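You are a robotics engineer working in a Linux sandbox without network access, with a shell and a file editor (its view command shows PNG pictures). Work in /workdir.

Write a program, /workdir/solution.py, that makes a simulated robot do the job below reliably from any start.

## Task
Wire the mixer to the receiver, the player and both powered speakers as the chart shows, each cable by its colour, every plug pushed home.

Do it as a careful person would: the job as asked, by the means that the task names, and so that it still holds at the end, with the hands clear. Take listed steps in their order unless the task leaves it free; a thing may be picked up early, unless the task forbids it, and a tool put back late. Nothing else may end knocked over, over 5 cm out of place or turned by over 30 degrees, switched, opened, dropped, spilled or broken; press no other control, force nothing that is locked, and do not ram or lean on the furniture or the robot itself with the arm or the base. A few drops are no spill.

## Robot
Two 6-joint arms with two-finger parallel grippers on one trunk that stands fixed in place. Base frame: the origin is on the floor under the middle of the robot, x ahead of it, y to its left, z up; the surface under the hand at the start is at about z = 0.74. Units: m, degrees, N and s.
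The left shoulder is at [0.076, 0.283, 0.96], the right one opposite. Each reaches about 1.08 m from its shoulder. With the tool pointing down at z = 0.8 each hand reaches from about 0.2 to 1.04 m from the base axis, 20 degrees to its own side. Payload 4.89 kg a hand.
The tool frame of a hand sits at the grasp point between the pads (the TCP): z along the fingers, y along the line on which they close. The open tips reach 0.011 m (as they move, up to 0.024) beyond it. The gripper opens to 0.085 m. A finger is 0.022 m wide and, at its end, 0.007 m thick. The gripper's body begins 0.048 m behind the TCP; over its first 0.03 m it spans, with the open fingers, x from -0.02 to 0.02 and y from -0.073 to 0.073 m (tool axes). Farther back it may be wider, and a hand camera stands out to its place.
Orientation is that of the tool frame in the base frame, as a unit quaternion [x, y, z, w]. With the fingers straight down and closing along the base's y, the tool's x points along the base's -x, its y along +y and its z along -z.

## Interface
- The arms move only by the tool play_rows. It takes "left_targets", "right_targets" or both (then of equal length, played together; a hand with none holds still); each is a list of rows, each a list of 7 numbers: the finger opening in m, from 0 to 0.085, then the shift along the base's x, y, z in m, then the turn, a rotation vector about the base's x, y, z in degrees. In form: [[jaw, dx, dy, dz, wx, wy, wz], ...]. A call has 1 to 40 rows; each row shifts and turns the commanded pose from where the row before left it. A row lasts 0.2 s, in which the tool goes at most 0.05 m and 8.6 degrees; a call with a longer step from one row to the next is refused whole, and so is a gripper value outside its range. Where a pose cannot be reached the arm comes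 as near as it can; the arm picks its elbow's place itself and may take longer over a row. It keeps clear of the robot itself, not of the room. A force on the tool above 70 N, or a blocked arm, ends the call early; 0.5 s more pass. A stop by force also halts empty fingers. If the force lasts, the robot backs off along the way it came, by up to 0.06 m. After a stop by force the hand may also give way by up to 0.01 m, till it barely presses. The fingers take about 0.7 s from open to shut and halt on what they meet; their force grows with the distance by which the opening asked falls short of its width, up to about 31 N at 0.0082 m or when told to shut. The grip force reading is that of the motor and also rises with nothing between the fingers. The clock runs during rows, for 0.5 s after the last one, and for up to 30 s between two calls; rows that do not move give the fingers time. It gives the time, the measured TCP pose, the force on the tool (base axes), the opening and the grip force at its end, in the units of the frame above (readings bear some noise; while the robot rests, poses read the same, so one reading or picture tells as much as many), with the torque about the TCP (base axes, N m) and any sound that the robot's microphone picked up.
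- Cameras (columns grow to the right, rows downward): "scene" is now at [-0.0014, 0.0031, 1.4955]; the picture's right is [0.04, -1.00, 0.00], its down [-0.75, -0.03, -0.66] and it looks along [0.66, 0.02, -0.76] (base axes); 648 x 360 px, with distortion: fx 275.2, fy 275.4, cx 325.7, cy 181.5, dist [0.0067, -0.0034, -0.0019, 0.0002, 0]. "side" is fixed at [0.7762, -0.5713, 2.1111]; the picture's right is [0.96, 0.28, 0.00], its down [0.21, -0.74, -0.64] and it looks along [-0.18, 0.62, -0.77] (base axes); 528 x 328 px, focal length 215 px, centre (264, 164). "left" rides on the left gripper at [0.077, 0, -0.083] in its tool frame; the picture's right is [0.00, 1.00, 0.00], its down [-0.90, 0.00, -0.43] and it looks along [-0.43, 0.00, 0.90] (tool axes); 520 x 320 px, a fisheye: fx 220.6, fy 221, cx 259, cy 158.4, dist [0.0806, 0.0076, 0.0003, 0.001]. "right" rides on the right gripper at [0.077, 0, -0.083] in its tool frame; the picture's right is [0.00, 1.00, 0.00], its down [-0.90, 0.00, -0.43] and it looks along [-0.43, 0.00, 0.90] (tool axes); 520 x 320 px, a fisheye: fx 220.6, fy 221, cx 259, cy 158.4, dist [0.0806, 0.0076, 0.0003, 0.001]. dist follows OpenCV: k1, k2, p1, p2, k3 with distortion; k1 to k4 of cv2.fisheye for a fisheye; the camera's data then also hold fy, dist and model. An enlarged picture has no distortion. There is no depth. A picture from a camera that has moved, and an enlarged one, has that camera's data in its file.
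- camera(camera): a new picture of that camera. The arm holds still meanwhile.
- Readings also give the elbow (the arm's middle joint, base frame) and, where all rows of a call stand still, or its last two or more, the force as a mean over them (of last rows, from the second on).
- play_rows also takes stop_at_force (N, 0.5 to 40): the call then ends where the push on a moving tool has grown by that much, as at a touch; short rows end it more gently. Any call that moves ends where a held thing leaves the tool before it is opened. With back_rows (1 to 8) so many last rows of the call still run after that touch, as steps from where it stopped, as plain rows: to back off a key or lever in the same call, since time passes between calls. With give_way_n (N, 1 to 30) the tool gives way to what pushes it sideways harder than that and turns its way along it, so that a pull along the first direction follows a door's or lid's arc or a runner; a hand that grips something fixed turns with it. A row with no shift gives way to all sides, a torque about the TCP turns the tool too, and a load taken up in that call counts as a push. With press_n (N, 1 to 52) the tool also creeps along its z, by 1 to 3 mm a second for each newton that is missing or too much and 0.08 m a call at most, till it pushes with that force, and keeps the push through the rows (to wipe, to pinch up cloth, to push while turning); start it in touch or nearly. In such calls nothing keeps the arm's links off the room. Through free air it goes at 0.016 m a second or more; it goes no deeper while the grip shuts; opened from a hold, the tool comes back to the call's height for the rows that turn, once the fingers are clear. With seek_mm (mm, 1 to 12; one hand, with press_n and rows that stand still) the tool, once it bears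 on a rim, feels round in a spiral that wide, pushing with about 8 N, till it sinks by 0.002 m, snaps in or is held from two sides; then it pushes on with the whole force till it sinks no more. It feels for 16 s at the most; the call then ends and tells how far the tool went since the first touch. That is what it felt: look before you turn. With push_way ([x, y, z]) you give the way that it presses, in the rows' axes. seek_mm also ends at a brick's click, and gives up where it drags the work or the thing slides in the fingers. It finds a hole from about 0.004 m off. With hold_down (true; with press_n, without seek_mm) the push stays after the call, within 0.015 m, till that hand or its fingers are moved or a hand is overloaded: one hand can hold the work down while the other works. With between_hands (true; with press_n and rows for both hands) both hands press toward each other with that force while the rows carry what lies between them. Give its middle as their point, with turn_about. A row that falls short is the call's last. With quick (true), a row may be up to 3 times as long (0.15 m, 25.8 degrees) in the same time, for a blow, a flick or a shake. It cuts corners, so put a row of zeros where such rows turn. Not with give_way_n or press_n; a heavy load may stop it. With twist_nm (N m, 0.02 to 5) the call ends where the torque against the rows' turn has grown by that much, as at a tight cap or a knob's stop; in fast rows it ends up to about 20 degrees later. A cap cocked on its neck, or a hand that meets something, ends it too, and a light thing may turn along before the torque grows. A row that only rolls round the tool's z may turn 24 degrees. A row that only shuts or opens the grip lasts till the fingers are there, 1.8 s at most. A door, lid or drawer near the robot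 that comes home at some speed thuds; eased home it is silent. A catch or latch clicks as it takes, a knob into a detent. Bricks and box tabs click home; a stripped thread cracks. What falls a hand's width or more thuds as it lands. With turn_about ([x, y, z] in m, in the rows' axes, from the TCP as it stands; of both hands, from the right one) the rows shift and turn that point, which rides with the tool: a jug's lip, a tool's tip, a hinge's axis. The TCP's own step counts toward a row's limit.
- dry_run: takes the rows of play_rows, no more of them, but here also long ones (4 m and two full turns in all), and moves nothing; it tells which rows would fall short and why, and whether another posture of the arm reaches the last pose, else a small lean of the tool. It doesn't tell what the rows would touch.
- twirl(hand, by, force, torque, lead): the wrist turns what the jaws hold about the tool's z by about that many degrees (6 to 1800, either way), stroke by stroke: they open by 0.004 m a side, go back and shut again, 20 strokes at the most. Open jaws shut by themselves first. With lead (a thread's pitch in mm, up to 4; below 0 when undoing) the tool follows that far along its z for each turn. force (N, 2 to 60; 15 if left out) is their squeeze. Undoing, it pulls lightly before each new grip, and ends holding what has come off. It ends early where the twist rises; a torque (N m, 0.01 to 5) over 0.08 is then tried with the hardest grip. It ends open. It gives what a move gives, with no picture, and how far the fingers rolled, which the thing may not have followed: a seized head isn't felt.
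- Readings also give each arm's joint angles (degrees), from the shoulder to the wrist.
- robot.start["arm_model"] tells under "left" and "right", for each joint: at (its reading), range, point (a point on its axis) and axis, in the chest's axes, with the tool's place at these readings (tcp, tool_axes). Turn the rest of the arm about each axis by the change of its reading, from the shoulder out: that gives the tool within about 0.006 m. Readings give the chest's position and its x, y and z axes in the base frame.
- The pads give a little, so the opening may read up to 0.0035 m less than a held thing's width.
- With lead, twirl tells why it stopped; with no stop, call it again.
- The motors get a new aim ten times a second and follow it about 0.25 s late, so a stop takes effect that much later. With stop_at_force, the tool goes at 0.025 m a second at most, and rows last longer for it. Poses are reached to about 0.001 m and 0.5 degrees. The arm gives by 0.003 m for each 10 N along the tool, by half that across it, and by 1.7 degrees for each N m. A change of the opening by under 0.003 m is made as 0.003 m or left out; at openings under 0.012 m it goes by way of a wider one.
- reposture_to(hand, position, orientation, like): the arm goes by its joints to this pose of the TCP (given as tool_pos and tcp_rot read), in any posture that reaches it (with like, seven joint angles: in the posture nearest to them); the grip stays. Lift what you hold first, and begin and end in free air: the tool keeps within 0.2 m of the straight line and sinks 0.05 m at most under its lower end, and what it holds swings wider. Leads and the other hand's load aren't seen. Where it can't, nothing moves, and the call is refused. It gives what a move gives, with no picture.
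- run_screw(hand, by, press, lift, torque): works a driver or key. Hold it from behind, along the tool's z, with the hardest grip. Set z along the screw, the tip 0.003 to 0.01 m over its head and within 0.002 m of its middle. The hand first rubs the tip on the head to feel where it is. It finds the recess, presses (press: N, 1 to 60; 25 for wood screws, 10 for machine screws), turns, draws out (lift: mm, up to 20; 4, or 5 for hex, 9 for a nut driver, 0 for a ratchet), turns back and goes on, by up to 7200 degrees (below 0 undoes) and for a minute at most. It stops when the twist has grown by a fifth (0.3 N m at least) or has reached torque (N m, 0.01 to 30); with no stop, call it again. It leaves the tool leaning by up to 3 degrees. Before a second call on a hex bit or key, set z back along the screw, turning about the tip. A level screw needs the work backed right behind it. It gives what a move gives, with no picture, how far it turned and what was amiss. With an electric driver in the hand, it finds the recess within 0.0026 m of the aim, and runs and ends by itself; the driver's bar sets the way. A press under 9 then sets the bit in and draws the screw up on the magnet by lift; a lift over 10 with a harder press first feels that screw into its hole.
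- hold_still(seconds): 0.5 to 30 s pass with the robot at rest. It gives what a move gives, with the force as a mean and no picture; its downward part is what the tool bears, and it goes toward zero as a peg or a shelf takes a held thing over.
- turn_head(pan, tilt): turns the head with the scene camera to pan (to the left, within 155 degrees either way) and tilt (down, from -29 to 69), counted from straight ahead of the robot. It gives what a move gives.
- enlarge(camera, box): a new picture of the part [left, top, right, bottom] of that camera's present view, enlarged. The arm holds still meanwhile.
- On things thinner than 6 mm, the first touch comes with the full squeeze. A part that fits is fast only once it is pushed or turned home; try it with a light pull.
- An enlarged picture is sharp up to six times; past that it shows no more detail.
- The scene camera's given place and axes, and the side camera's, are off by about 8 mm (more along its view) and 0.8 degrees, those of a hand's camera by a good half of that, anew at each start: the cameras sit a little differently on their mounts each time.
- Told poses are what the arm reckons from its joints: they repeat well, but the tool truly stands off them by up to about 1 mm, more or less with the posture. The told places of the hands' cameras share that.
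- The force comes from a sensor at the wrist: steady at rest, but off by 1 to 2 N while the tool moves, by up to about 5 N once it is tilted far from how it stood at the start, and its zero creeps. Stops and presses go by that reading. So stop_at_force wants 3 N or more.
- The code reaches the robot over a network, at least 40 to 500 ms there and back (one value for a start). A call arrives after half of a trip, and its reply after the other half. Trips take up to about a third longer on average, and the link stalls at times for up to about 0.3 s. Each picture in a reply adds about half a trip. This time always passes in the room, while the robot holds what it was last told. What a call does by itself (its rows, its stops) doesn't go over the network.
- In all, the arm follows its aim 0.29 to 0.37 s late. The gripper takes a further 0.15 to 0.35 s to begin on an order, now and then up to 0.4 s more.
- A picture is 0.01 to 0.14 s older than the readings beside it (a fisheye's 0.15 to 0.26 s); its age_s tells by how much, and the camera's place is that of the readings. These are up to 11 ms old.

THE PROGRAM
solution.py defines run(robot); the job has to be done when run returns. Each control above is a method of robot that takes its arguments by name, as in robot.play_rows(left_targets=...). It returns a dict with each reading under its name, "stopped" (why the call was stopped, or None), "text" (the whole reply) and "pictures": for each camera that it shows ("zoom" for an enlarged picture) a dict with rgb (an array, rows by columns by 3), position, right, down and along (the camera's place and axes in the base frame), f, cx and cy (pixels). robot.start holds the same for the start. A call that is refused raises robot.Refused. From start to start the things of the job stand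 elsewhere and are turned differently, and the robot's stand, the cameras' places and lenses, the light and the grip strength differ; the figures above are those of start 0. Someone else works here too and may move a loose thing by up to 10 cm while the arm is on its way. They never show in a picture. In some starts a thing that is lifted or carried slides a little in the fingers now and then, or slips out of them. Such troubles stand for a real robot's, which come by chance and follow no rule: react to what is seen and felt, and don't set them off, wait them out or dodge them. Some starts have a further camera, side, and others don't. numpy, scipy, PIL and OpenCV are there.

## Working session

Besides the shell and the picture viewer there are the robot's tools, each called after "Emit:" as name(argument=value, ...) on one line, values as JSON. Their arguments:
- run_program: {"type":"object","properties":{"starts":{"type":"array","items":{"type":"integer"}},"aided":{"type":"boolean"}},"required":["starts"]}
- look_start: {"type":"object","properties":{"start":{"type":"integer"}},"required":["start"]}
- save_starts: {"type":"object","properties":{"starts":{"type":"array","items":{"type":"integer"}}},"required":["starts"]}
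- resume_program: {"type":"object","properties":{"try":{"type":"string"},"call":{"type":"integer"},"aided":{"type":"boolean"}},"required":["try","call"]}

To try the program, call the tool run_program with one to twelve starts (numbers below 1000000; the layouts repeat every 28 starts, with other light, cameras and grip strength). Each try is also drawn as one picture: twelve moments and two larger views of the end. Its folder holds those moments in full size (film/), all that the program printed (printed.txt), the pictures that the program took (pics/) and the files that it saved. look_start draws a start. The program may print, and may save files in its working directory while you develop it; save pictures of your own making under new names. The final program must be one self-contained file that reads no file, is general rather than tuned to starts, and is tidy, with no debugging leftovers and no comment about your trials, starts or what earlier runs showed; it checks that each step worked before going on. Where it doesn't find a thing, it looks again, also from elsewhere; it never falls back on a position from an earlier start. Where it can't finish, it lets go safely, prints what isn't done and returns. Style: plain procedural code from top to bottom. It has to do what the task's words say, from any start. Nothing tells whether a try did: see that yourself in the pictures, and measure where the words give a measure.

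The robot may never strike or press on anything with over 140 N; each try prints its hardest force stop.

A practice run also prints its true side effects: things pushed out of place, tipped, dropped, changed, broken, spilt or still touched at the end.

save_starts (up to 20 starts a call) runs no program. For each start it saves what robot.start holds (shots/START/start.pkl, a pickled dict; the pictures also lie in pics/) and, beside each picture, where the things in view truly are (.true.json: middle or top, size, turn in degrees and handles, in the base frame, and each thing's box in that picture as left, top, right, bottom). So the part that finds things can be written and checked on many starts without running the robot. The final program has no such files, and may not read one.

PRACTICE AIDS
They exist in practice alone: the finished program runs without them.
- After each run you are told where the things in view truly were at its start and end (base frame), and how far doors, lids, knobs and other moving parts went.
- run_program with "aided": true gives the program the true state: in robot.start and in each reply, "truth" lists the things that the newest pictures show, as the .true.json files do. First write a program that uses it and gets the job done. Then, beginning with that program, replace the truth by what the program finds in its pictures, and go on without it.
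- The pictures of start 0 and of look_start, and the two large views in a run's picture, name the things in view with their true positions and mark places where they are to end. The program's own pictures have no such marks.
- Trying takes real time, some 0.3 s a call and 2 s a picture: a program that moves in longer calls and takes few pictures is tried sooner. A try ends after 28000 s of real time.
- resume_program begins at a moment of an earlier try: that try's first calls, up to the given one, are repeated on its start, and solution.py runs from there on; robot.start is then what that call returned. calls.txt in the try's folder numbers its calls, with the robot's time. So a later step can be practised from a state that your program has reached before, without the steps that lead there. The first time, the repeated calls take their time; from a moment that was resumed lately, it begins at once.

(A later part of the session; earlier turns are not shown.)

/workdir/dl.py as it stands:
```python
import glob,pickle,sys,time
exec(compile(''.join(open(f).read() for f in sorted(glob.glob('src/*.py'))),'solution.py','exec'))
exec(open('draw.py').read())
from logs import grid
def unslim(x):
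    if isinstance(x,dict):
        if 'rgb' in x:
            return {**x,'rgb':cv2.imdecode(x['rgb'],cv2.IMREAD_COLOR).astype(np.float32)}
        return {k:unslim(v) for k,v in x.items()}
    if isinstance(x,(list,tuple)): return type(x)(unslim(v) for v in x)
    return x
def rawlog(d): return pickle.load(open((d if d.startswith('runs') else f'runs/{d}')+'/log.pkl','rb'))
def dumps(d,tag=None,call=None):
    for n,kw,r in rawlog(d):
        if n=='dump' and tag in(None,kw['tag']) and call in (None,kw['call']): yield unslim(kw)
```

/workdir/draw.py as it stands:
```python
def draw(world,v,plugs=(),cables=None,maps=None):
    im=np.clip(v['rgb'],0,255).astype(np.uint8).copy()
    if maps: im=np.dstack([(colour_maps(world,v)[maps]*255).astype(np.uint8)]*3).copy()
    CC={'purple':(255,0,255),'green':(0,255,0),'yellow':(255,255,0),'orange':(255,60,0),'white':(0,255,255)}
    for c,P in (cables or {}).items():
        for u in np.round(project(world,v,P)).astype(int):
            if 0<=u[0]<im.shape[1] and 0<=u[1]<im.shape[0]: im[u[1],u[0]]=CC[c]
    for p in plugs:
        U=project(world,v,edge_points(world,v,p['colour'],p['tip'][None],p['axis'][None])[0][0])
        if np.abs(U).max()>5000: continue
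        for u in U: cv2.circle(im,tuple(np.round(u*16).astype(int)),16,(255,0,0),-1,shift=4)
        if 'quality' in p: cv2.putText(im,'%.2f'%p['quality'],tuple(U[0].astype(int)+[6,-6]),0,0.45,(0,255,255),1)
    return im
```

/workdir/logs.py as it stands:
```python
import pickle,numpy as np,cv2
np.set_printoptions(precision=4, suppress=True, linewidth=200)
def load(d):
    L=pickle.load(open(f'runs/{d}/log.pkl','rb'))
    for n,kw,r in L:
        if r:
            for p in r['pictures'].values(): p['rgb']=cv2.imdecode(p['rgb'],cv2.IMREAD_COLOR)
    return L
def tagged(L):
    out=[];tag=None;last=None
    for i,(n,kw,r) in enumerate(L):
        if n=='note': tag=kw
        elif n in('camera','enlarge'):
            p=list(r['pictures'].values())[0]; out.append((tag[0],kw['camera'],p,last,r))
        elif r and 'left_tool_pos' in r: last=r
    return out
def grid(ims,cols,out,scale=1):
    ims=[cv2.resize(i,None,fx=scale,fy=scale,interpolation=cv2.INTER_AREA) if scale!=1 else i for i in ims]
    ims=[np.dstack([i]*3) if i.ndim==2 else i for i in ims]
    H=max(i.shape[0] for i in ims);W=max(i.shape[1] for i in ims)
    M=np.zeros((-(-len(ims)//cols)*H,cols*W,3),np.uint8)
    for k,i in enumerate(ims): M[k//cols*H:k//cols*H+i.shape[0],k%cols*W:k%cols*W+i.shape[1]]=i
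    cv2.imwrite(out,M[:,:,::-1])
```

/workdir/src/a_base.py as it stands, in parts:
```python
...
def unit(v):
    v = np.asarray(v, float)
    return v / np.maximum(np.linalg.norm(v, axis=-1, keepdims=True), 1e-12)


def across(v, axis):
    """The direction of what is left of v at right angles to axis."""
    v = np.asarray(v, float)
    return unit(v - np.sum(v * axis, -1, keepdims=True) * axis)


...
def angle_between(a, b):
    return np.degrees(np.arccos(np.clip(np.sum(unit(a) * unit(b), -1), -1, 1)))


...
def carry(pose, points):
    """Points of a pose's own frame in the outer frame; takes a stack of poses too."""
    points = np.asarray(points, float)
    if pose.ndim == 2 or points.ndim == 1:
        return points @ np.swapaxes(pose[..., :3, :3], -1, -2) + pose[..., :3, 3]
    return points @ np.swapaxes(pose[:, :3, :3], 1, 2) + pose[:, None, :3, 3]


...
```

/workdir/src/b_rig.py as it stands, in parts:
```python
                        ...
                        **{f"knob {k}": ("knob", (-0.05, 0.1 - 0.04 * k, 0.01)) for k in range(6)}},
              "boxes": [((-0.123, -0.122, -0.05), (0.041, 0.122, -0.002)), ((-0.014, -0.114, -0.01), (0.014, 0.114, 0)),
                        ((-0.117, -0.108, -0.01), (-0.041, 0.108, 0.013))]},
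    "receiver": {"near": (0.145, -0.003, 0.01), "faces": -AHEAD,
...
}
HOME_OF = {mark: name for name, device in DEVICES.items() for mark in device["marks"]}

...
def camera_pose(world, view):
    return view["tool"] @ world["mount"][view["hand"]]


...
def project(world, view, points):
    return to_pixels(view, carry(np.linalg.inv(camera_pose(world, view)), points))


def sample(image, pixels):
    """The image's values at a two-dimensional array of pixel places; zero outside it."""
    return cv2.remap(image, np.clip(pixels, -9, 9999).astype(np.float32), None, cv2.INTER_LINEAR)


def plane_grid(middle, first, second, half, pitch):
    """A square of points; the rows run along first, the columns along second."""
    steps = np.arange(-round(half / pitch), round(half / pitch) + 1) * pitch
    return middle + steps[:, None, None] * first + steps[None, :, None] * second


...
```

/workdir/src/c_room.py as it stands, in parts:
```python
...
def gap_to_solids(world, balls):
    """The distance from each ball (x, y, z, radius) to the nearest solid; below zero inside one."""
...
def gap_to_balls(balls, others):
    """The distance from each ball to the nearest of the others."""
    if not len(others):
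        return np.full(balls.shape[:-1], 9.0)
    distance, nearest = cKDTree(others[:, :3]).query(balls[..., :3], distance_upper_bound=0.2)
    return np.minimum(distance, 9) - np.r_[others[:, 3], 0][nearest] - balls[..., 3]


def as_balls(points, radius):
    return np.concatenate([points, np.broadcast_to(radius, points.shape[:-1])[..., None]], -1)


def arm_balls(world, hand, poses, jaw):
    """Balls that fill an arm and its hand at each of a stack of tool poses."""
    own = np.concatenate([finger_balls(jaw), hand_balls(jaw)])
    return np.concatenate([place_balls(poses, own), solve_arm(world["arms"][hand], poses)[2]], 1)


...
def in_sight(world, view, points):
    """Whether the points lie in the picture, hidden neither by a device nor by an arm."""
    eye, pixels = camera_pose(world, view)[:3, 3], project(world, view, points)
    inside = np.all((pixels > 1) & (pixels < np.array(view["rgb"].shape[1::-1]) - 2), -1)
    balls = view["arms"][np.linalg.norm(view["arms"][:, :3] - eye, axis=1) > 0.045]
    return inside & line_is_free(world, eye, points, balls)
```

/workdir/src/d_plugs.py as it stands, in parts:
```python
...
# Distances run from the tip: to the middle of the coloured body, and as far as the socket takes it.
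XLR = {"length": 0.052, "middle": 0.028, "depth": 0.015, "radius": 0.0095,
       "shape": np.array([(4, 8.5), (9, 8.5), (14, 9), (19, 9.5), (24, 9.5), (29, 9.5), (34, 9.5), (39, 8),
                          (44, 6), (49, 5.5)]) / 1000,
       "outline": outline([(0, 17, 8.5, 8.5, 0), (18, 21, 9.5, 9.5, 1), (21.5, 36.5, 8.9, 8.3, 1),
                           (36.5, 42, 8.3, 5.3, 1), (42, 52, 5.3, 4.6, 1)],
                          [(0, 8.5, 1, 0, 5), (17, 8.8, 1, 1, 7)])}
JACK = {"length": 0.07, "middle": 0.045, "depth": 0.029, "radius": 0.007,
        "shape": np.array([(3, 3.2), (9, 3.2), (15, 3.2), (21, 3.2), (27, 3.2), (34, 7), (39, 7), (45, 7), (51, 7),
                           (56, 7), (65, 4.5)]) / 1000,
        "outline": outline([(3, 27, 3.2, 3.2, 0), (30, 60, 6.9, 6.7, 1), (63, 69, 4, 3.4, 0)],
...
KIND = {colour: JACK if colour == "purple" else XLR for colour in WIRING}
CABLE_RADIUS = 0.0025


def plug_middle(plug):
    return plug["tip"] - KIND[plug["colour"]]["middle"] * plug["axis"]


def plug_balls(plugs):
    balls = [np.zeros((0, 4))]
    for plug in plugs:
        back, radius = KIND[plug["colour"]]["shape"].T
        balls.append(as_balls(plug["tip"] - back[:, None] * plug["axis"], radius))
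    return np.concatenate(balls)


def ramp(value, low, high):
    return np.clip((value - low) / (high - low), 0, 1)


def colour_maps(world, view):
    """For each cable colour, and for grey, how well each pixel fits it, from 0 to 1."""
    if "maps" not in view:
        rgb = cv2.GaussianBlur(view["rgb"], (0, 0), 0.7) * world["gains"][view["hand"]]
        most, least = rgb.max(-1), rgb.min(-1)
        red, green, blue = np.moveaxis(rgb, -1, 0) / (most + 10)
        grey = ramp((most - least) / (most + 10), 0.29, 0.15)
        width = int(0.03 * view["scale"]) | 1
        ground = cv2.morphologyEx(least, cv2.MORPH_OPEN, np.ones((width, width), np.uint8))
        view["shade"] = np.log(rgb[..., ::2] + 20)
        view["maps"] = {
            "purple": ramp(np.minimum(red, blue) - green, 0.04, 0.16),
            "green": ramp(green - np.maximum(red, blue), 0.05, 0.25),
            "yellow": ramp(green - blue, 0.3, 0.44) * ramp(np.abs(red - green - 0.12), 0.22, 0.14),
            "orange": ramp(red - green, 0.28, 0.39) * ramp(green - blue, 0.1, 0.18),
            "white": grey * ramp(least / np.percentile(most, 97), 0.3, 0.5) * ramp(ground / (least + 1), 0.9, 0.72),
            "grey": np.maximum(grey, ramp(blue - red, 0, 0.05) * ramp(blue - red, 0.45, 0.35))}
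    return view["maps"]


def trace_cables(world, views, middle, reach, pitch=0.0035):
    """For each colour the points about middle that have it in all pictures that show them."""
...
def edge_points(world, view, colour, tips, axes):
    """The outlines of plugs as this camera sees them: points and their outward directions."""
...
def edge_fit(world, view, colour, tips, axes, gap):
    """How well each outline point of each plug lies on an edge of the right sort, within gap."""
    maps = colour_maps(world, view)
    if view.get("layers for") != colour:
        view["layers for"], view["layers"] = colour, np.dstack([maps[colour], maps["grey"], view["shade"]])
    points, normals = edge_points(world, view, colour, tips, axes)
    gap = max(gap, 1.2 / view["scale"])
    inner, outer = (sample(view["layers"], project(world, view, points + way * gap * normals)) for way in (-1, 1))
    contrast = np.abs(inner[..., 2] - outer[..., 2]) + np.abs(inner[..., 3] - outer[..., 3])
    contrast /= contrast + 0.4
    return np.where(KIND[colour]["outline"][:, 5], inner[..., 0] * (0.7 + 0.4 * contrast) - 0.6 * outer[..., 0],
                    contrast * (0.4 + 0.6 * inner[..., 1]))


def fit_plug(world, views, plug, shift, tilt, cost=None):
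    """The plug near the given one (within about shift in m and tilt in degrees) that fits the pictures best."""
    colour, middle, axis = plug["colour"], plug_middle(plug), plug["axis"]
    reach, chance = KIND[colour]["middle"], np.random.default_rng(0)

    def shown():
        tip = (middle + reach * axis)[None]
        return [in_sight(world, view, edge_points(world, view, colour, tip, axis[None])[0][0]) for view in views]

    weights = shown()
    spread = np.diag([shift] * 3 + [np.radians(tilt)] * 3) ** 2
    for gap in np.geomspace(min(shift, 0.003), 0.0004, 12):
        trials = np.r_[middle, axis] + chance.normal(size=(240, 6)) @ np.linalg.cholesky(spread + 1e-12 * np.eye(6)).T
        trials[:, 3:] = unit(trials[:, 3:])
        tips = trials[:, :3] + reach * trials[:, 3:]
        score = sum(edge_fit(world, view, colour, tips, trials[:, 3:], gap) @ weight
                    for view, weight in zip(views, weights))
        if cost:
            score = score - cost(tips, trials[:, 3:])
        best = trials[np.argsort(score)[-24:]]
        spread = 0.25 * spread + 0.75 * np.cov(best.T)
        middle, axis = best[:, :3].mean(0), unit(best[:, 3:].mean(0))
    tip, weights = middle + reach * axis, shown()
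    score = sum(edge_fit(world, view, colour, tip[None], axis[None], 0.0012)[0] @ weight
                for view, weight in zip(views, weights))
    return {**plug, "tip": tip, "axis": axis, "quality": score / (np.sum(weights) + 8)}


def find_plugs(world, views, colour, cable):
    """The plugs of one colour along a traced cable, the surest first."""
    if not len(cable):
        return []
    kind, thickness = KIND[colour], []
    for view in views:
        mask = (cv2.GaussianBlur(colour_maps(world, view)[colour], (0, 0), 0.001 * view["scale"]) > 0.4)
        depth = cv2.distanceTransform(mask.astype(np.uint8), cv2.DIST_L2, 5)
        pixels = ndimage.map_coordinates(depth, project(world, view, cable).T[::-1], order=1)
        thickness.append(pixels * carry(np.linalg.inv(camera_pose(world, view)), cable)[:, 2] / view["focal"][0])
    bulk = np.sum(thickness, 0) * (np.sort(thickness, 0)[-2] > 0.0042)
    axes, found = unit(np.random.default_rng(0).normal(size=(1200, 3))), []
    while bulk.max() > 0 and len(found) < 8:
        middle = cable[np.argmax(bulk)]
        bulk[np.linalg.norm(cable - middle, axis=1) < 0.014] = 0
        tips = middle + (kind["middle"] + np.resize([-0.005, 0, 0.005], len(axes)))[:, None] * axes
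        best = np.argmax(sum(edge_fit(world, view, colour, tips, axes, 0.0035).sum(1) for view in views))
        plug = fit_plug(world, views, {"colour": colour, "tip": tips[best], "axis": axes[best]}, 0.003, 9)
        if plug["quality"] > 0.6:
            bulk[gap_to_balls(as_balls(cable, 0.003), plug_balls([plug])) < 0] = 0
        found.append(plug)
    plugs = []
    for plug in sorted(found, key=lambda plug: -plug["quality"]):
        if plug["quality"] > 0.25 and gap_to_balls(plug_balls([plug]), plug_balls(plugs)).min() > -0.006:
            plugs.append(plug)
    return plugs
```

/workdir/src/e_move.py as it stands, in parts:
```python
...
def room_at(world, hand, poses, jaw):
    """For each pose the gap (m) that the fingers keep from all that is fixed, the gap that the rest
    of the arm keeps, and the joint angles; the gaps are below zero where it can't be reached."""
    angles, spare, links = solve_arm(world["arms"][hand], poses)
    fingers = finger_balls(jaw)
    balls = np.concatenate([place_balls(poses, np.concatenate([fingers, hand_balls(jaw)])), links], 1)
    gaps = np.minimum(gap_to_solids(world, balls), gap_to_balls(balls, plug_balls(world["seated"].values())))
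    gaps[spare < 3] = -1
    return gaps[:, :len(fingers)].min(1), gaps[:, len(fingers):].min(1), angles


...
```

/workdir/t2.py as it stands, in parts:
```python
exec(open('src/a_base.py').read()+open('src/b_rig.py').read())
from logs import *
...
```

View /workdir/v/m1.png

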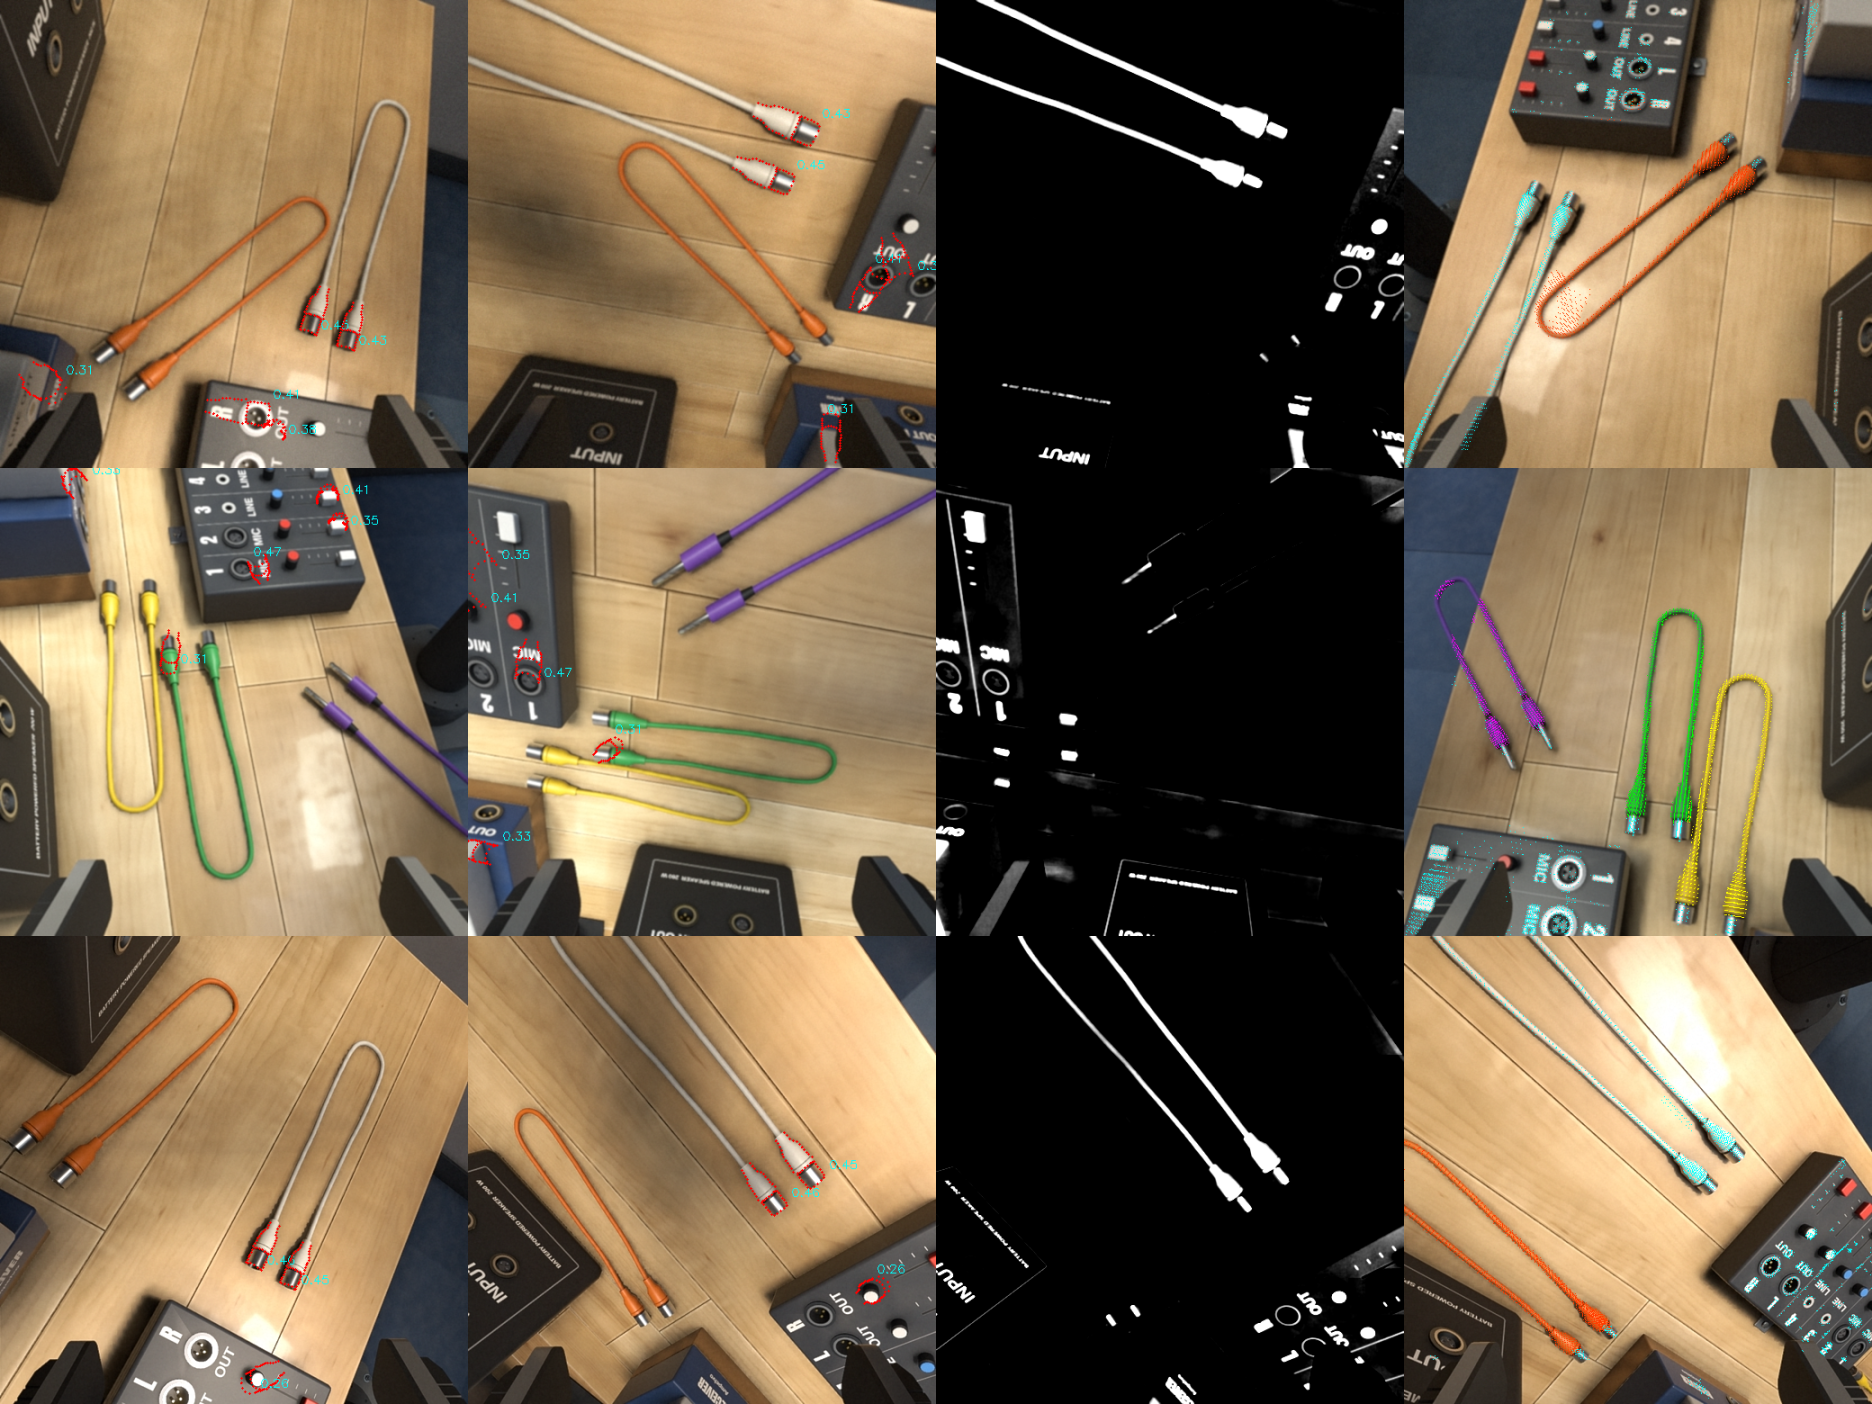

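```bash
cd /workdir && cat > t7.py <<'E'
exec(open('dl.py').read())
def truth_of(d):
    TR={}
    for n,kw,r in rawlog(d):
        for t in (r or {}).get('truth',[]):
            if 'male plug' in t['name']: TR[t['name']]=np.array(t['centre'])
    return TR
F={'male':[],'female':[]}
for run_ in sorted(glob.glob('runs/009*')):
    TR=truth_of(run_)
    for d in dumps(run_,'face'):
        w=d['world']; v=d['views'][0]
        for p in d['plugs']:
            q=fit_plug(w,d['more']+[v],p,0.002,4); q1=fit_plug(w,[v],q,0.001,1.5)
            name=min(TR,key=lambda n:np.linalg.norm(TR[n]-plug_middle(q))); 
            e=unit(camera_pose(w,v)[:3,3]-q['tip']); near=across(e,q1['axis'])
            g=plane_grid(q1['tip'],-near,np.cross(near,q1['axis']),0.0125,0.00025)
            im=sample(v['rgb'],project(w,v,g))*w['gains'][v['hand']]
            im=(255*np.clip(im/255,0,1)**0.6).astype(np.uint8)
            cv2.putText(im,'%d %d'%(angle_between(e,q['axis']),in_sight(w,v,q['tip'][None]-near*0.004)[0]),(1,10),0,0.35,(0,255,255),1)
            F[name.split()[1]].append(im)
n=-(-len(F['male'])//18)*18
grid(F['male']+[F['male'][0]*0]*(n-len(F['male']))+F['female'],18,'v/m1.png')
E
python3 t7.py
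```

```text
(no output)
```

View /workdir/v/m1.png

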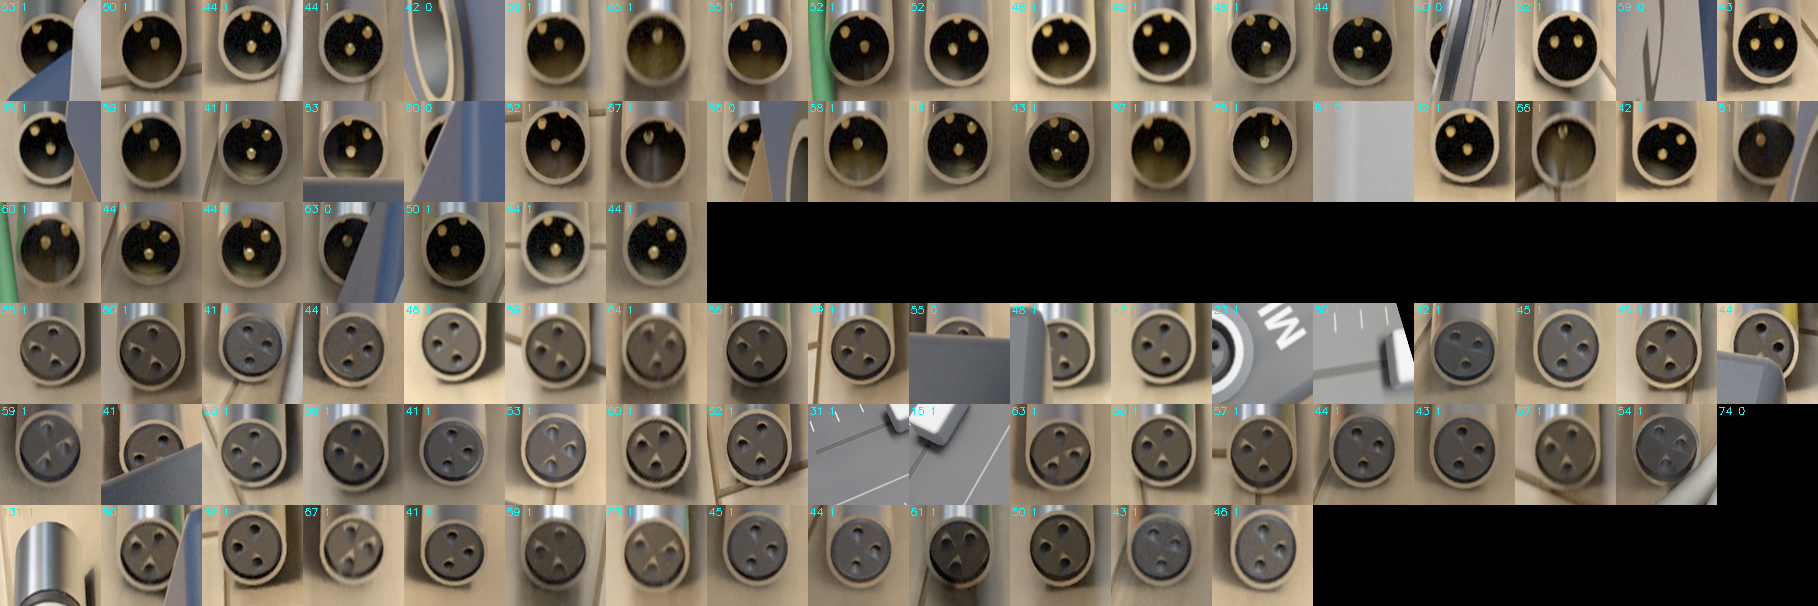

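```bash
cd /workdir && python3 - <<'E'
s=open('src/d_plugs.py').read()
s=s.replace('''"white": grey * ramp(least / np.percentile(most, 97), 0.3, 0.5) * ramp(ground / (least + 1), 0.9, 0.72),''',
'''"white": (ramp((most - least) / (most + 10), 0.31, 0.2) * ramp(red - blue, -0.06, -0.01)
                      * ramp(least / np.percentile(most, 97), 0.24, 0.42) * ramp(ground / (least + 1), 0.95, 0.78)),''')
a=s.index('    tip, weights = middle + reach * axis, shown()'); b=s.index('def find_plugs')
s=s[:a]+'''    plug = {**plug, "tip": middle + reach * axis, "axis": axis}
    return {**plug, "quality": likeness(world, views, plug)}


'''+s[b:]
a=s.index('    def shown():'); b=s.index('    spread = np.diag')
s=s[:a].rstrip()+'\n    weights = [outline_shown(world, view, plug) for view in views]\n'+s[b:]
s=s.replace('def fit_plug(','''def outline_shown(world, view, plug):
    return in_sight(world, view, edge_points(world, view, plug["colour"], plug["tip"][None], plug["axis"][None])[0][0])


def likeness(world, views, plug):
    """How well the pictures show this plug: its outline, and its colour all along its body and lead."""
    colour, kind = plug["colour"], KIND[plug["colour"]]
    spine = plug["tip"] - kind["spine"][:, None] * plug["axis"]
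    edges, filled = [np.zeros(8)], [[1.0]]
    for view in views:
        fit = edge_fit(world, view, colour, plug["tip"][None], plug["axis"][None], 0.0014)[0]
        edges.append(fit[outline_shown(world, view, plug)])
        fill = sample(colour_maps(world, view)[colour], project(world, view, spine[None]))[0]
        filled.append(fill[in_sight(world, view, spine)])
    return np.concatenate(edges).mean() * np.concatenate(filled).mean()


def fit_plug(''')
s=s.replace('''"radius": 0.0095,\n''','''"radius": 0.0095,\n       "spine": np.arange(23, 66, 3) / 1000,\n''').replace('''"radius": 0.007,\n''','''"radius": 0.007,\n        "spine": np.array([36, 39, 42, 45, 48, 51, 54, 76, 79]) / 1000,\n''')
s=s.replace("CABLE_RADIUS = 0.0025\n","CABLE_RADIUS = 0.0025\nSURE = 0.36\n")
s=s.replace('''    bulk = np.sum(thickness, 0) * (np.sort(thickness, 0)[-2] > 0.0042)
''','''    bulk = np.minimum(thickness, 0.01).sum(0) * (np.sort(thickness, 0)[-2] > 0.0042)
    bulk *= gap_to_solids(world, as_balls(cable, 0.004)) > 0
''')
s=s.replace('''if plug["quality"] > 0.6:''','''if plug["quality"] > 0.5:''').replace("len(found) < 8","len(found) < 10")
s=s.replace('''        if plug["quality"] > 0.25 and gap_to_balls(plug_balls([plug]), plug_balls(plugs)).min() > -0.006:
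''','''        balls = plug_balls([plug])
        if (plug["quality"] > SURE and gap_to_solids(world, balls).min() > -0.005
                and gap_to_balls(balls, np.concatenate([plug_balls(plugs), fixed_balls(world)])).min() > -0.007):
''')
s+='''

def read_gender(world, view, plug):
    """Tells an XLR plug's gender from its face: black inside for male, grey for female; else None."""
    plug = fit_plug(world, [view], plug, 0.001, 1.5)
    sight = camera_pose(world, view)[:3, 3] - plug["tip"]
    near = across(sight, plug["axis"])
    face = plane_grid(plug["tip"], near, np.cross(near, plug["axis"]), 0.009, 0.0005)
    radius = np.linalg.norm(face - plug["tip"], axis=-1)
    if (plug["quality"] < 0.25 or angle_between(sight, plug["axis"]) > 64
            or not in_sight(world, view, face[radius < 0.009]).all()):
        return None
    shade = sample(view["rgb"], project(world, view, face)).mean(-1)
    inside = (radius < 0.005) & ((face - plug["tip"]) @ near > -0.001)
    share = np.percentile(shade[inside], 40) / np.percentile(shade[(radius > 0.0065) & (radius < 0.009)], 75)
    R.say('gender share', round(share, 3))  # dev
    return "male" if share < 0.17 else "female" if 0.22 < share < 0.75 else None
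'''
open('src/d_plugs.py','w').write(s)

s=open('src/b_rig.py').read()
s=s.replace('''((-0.014, -0.114, -0.01), (0.014, 0.114, 0)),
                        ((-0.117, -0.108, -0.01), (-0.041, 0.108, 0.013))]},''','''
                        ((-0.013, -0.113, -0.01), (0.013, 0.113, -0.001))]},''').replace("(0.041, 0.122, -0.002)), \n","(0.041, 0.122, -0.003)),\n")
s=s.replace('HOME_OF =','''MIXER_CONTROLS = np.array([(x, 0.1 - 0.04 * k, 0.003) for x in (-0.05, -0.1, -0.109) for k in range(6)])
HOME_OF =''')
open('src/b_rig.py','w').write(s)
s=open('src/c_room.py').read()
s=s.replace('def arm_balls','''def fixed_balls(world):
    """Balls that fill the mixer's knobs and faders and the plugs that are home."""
    controls = as_balls(carry(world["devices"]["mixer"], MIXER_CONTROLS), 0.009)
    return np.concatenate([controls, plug_balls(world["seated"].values())])


def arm_balls''')
open('src/c_room.py','w').write(s)
s=open('src/e_move.py').read()
s=s.replace('plug_balls(world["seated"].values())','fixed_balls(world)')
open('src/e_move.py','w').write(s)
E
cat >> dl.py <<'E'
class _R:
    quiet=False
    def say(s,*a):
        s.last=a
        if not s.quiet: print(*a)
    def dump(s,*a,**k): pass
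R=_R()
E
cat > t8.py <<'E'
exec(open('dl.py').read()); R.quiet=True
SURE=0.15
G={'male':[],'female':[]};T=[];Fa=[];E=[]
for run_ in sorted(glob.glob('runs/009*')):
    TR={}
    for n,kw,r in rawlog(run_):
        for t in (r or {}).get('truth',[]):
            if 'plug' in t['name']: TR[(t['name'],tuple(np.round(t['centre'],2)))]=np.array(t['centre'])
    def match(q):
        c=q['tip']-q['axis']*KIND[q['colour']]['length']/2
        n=min((n for n in TR if n[0].startswith(q['colour'])),key=lambda n:np.linalg.norm(TR[n]-c)); return n[0],c-TR[n]
    for d in dumps(run_,'face'):
        for p in d['plugs']:
            n,e=match(p); R.last=None
            if np.linalg.norm(e)<0.004:
                read_gender(d['world'],d['views'][0],p)
                if R.last: G[n.split()[1]].append(float(R.last[1]))
    for d in dumps(run_,'survey'):
        C=trace_cables(d['world'],d['views'],d['mid'],0.24)
        for c in C:
            for q in find_plugs(d['world'],d['views'],c,C[c]):
                n,e=match(q)
                (T if np.linalg.norm(e)<0.004 else Fa).append((round(float(q['quality']),2),c))
                if np.linalg.norm(e)<0.004: E.append(e)
print({k:np.sort(v).round(2) for k,v in G.items()}); print(len(T),sorted(T)[:12]); print(sorted(Fa)[-12:]); print(np.mean(E,0),np.std(E,0),np.abs(E).max(0))
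E
python3 t8.py
```

```text
{'male': array([0.01, 0.01, 0.01, 0.02, 0.02, 0.02, 0.03]), 'female': array([0.32, 0.33, 0.35, 0.38, 0.39, 0.44, 0.44, 0.51, 0.56])}
101 [(0.42, 'white'), (0.43, 'white'), (0.49, 'white'), (0.49, 'white'), (0.49, 'white'), (0.5, 'white'), (0.51, 'white'), (0.51, 'white'), (0.52, 'white'), (0.52, 'white'), (0.52, 'yellow'), (0.53, 'yellow')]
[(0.52, 'purple'), (0.52, 'purple'), (0.53, 'purple'), (0.53, 'purple'), (0.53, 'purple'), (0.53, 'purple'), (0.53, 'purple'), (0.53, 'purple'), (0.53, 'purple'), (0.53, 'purple'), (0.54, 'purple'), (0.54, 'purple')]
[-0.0001 -0.0001  0.0005] [0.0005 0.0007 0.0009] [0.0016 0.0019 0.0025]
```

```bash
cd /workdir && cat > t9.py <<'E'
exec(open('dl.py').read())
for d in dumps('009_start3','face'):
    w=d['world'];v=d['views'][0]
    for p in d['plugs']:
        q=fit_plug(w,[v],p,0.001,1.5); print(p['colour'],q['quality'],read_gender(w,v,p),angle_between(camera_pose(w,v)[:3,3]-q['tip'],q['axis']))
for d in dumps('009_start3','survey'):
    for c in ('purple',):
        for q in find_plugs(d['world'],d['views'],c,d['cables'][c]): print(q['quality'],q['tip']-0.035*q['axis'])
for n,kw,r in rawlog('009_start3')[-8:]:
    if r: print(n,[(t['name'],t['centre']) for t in r['truth'] if 'plug' in t['name']])
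E
python3 t9.py
```

```text
gender share 0.382
green 0.4740682753078916 female 47.974219847188124
green 0.5931093452553878 None 51.54399256722564
yellow 0.6522933064293143 None 59.88205205342581
yellow 0.6581966556884624 None 60.37618089365394
gender share 0.022
orange 0.47899761113013395 male 41.61984624867207
gender share 0.439
orange 0.44070688653388584 female 40.911130126469196
white 0.5675999031592152 None 54.28582764032679
white 0.5761861962743579 None 52.713320572640924
0.5339601210030646 [0.532  0.2712 0.7463]
0.5257590943811183 [0.4907 0.2786 0.7473]
play_rows [('white female plug', [0.502, -0.16, 0.749]), ('white male plug', [0.542, -0.153, 0.749]), ('orange female plug', [0.643, -0.212, 0.749]), ('orange male plug', [0.684, -0.204, 0.749]), ('yellow female plug', [0.611, 0.215, 0.749]), ('yellow male plug', [0.653, 0.214, 0.749]), ('green female plug', [0.709, 0.168, 0.749]), ('green male plug', [0.746, 0.148, 0.749]), ('purple jack plug', [0.487, 0.259, 0.747]), ('purple jack plug', [0.528, 0.251, 0.747])]
enlarge [('white female plug', [0.502, -0.16, 0.749]), ('white male plug', [0.542, -0.153, 0.749]), ('orange female plug', [0.643, -0.212, 0.749]), ('orange male plug', [0.684, -0.204, 0.749]), ('yellow female plug', [0.611, 0.215, 0.749]), ('yellow male plug', [0.653, 0.214, 0.749]), ('green female plug', [0.709, 0.168, 0.749]), ('green male plug', [0.746, 0.148, 0.749]), ('purple jack plug', [0.487, 0.259, 0.747]), ('purple jack plug', [0.528, 0.251, 0.747])]
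play_rows [('white female plug', [0.502, -0.16, 0.749]), ('white male plug', [0.542, -0.153, 0.749]), ('orange female plug', [0.643, -0.212, 0.749]), ('orange male plug', [0.684, -0.204, 0.749]), ('yellow female plug', [0.611, 0.215, 0.749]), ('yellow male plug', [0.653, 0.214, 0.749]), ('green female plug', [0.709, 0.168, 0.749]), ('green male plug', [0.746, 0.148, 0.749]), ('purple jack plug', [0.487, 0.259, 0.747]), ('purple jack plug', [0.528, 0.251, 0.747])]
enlarge [('white female plug', [0.502, -0.16, 0.749]), ('white male plug', [0.542, -0.153, 0.749]), ('orange female plug', [0.643, -0.212, 0.749]), ('orange male plug', [0.684, -0.204, 0.749]), ('yellow female plug', [0.611, 0.215, 0.749]), ('yellow male plug', [0.653, 0.214, 0.749]), ('green female plug', [0.709, 0.168, 0.749]), ('green male plug', [0.746, 0.148, 0.749]), ('purple jack plug', [0.487, 0.259, 0.747]), ('purple jack plug', [0.528, 0.251, 0.747])]
play_rows [('white female plug', [0.502, -0.16, 0.749]), ('white male plug', [0.542, -0.153, 0.749]), ('orange female plug', [0.643, -0.212, 0.749]), ('orange male plug', [0.684, -0.204, 0.749]), ('yellow female plug', [0.611, 0.215, 0.749]), ('yellow male plug', [0.653, 0.214, 0.749]), ('green female plug', [0.709, 0.168, 0.749]), ('green male plug', [0.746, 0.148, 0.749]), ('purple jack plug', [0.487, 0.259, 0.747]), ('purple jack plug', [0.528, 0.251, 0.747])]
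```

```bash
cd /workdir && python3 - <<'E'
s=open('src/d_plugs.py').read()
s=s.replace('''                    contrast * (0.4 + 0.6 * inner[..., 1]))''','''                    contrast * (0.4 + 0.6 * inner[..., 1]) - (colour != "white") * inner[..., 0])''')
s=s.replace('''        plug = fit_plug(world, views, {"colour": colour, "tip": tips[best], "axis": axes[best]}, 0.003, 9)
''','''        guesses = [{"colour": colour, "tip": tips[best], "axis": axes[best]},
                   {"colour": colour, "tip": tips[best] - 2 * kind["middle"] * axes[best], "axis": -axes[best]}]
        plug = max((fit_plug(world, views, guess, 0.003, 9) for guess in guesses), key=lambda plug: plug["quality"])
''')
s=s.replace('''    plug = fit_plug(world, [view], plug, 0.001, 1.5)
    sight = camera_pose(world, view)[:3, 3] - plug["tip"]
''','''    known, sight = plug["tip"], camera_pose(world, view)[:3, 3] - plug["tip"]
    plug = fit_plug(world, [view], plug, 0.001, 1.5, lambda tips, axes: ((tips - known) @ unit(sight) / 0.0005) ** 2)
''').replace("face[radius < 0.009]","face[radius < 0.008]").replace("share < 0.17","share < 0.13").replace("0.22 < share < 0.75","0.2 < share < 0.75")
open('src/d_plugs.py','w').write(s)
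E
python3 t8.py
```

```text
{'male': array([0.  , 0.01, 0.01, 0.01, 0.01, 0.01, 0.01, 0.01, 0.01, 0.02, 0.02, 0.02, 0.02, 0.02, 0.02, 0.02, 0.02, 0.02, 0.02, 0.02, 0.02, 0.02, 0.03, 0.03, 0.03, 0.03, 0.03, 0.03, 0.03, 0.08, 0.14]), 'female': array([0.32, 0.33, 0.33, 0.34, 0.35, 0.35, 0.37, 0.37, 0.37, 0.37, 0.38, 0.38, 0.38, 0.39, 0.4 , 0.4 , 0.4 , 0.41, 0.42, 0.42, 0.43, 0.43, 0.44, 0.44, 0.45, 0.45, 0.46, 0.46, 0.46, 0.47, 0.48, 0.48,
       0.49, 0.49, 0.49, 0.5 , 0.52, 0.56])}
120 [(0.42, 'white'), (0.43, 'white'), (0.49, 'white'), (0.49, 'white'), (0.49, 'white'), (0.49, 'yellow'), (0.5, 'white'), (0.51, 'white'), (0.51, 'white'), (0.51, 'yellow'), (0.52, 'green'), (0.52, 'white')]
[(0.26, 'white'), (0.26, 'yellow'), (0.28, 'white'), (0.3, 'white'), (0.3, 'white'), (0.31, 'white'), (0.33, 'white'), (0.33, 'white'), (0.35, 'white'), (0.41, 'white'), (0.44, 'white'), (0.46, 'white')]
[-0.0001 -0.0001  0.0007] [0.0006 0.0008 0.0008] [0.0016 0.0022 0.0025]
```

```bash
cd /workdir && cat >> draw.py <<'E'
def crop(world,v,X,im,half=0.06,out=260):
    u=project(world,v,X); r=half*v['focal'][0]/np.linalg.norm(camera_pose(world,v)[:3,3]-X); k=out/(2*r)
    return cv2.warpAffine(im,np.array([[k,0,-k*(u[0]-r)],[0,k,-k*(u[1]-r)]]),(out,out))
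E
cat > t9.py <<'E'
exec(open('dl.py').read()); ims=[]; SURE=0.34
for run_ in sorted(glob.glob('runs/009*')):
    for d in dumps(run_,'survey'):
        w=d['world']; C=trace_cables(w,d['views'],d['mid'],0.24)
        for q in find_plugs(w,d['views'],'white',C['white']):
            if q['quality']<0.47: ims+=[crop(w,v,plug_middle(q),draw(w,v,[q],maps=m),out=200) for m in (None,'white') for v in d['views']]
grid(ims,6,'v/m1.png')
E
python3 t9.py
```

```text
(no output)
```

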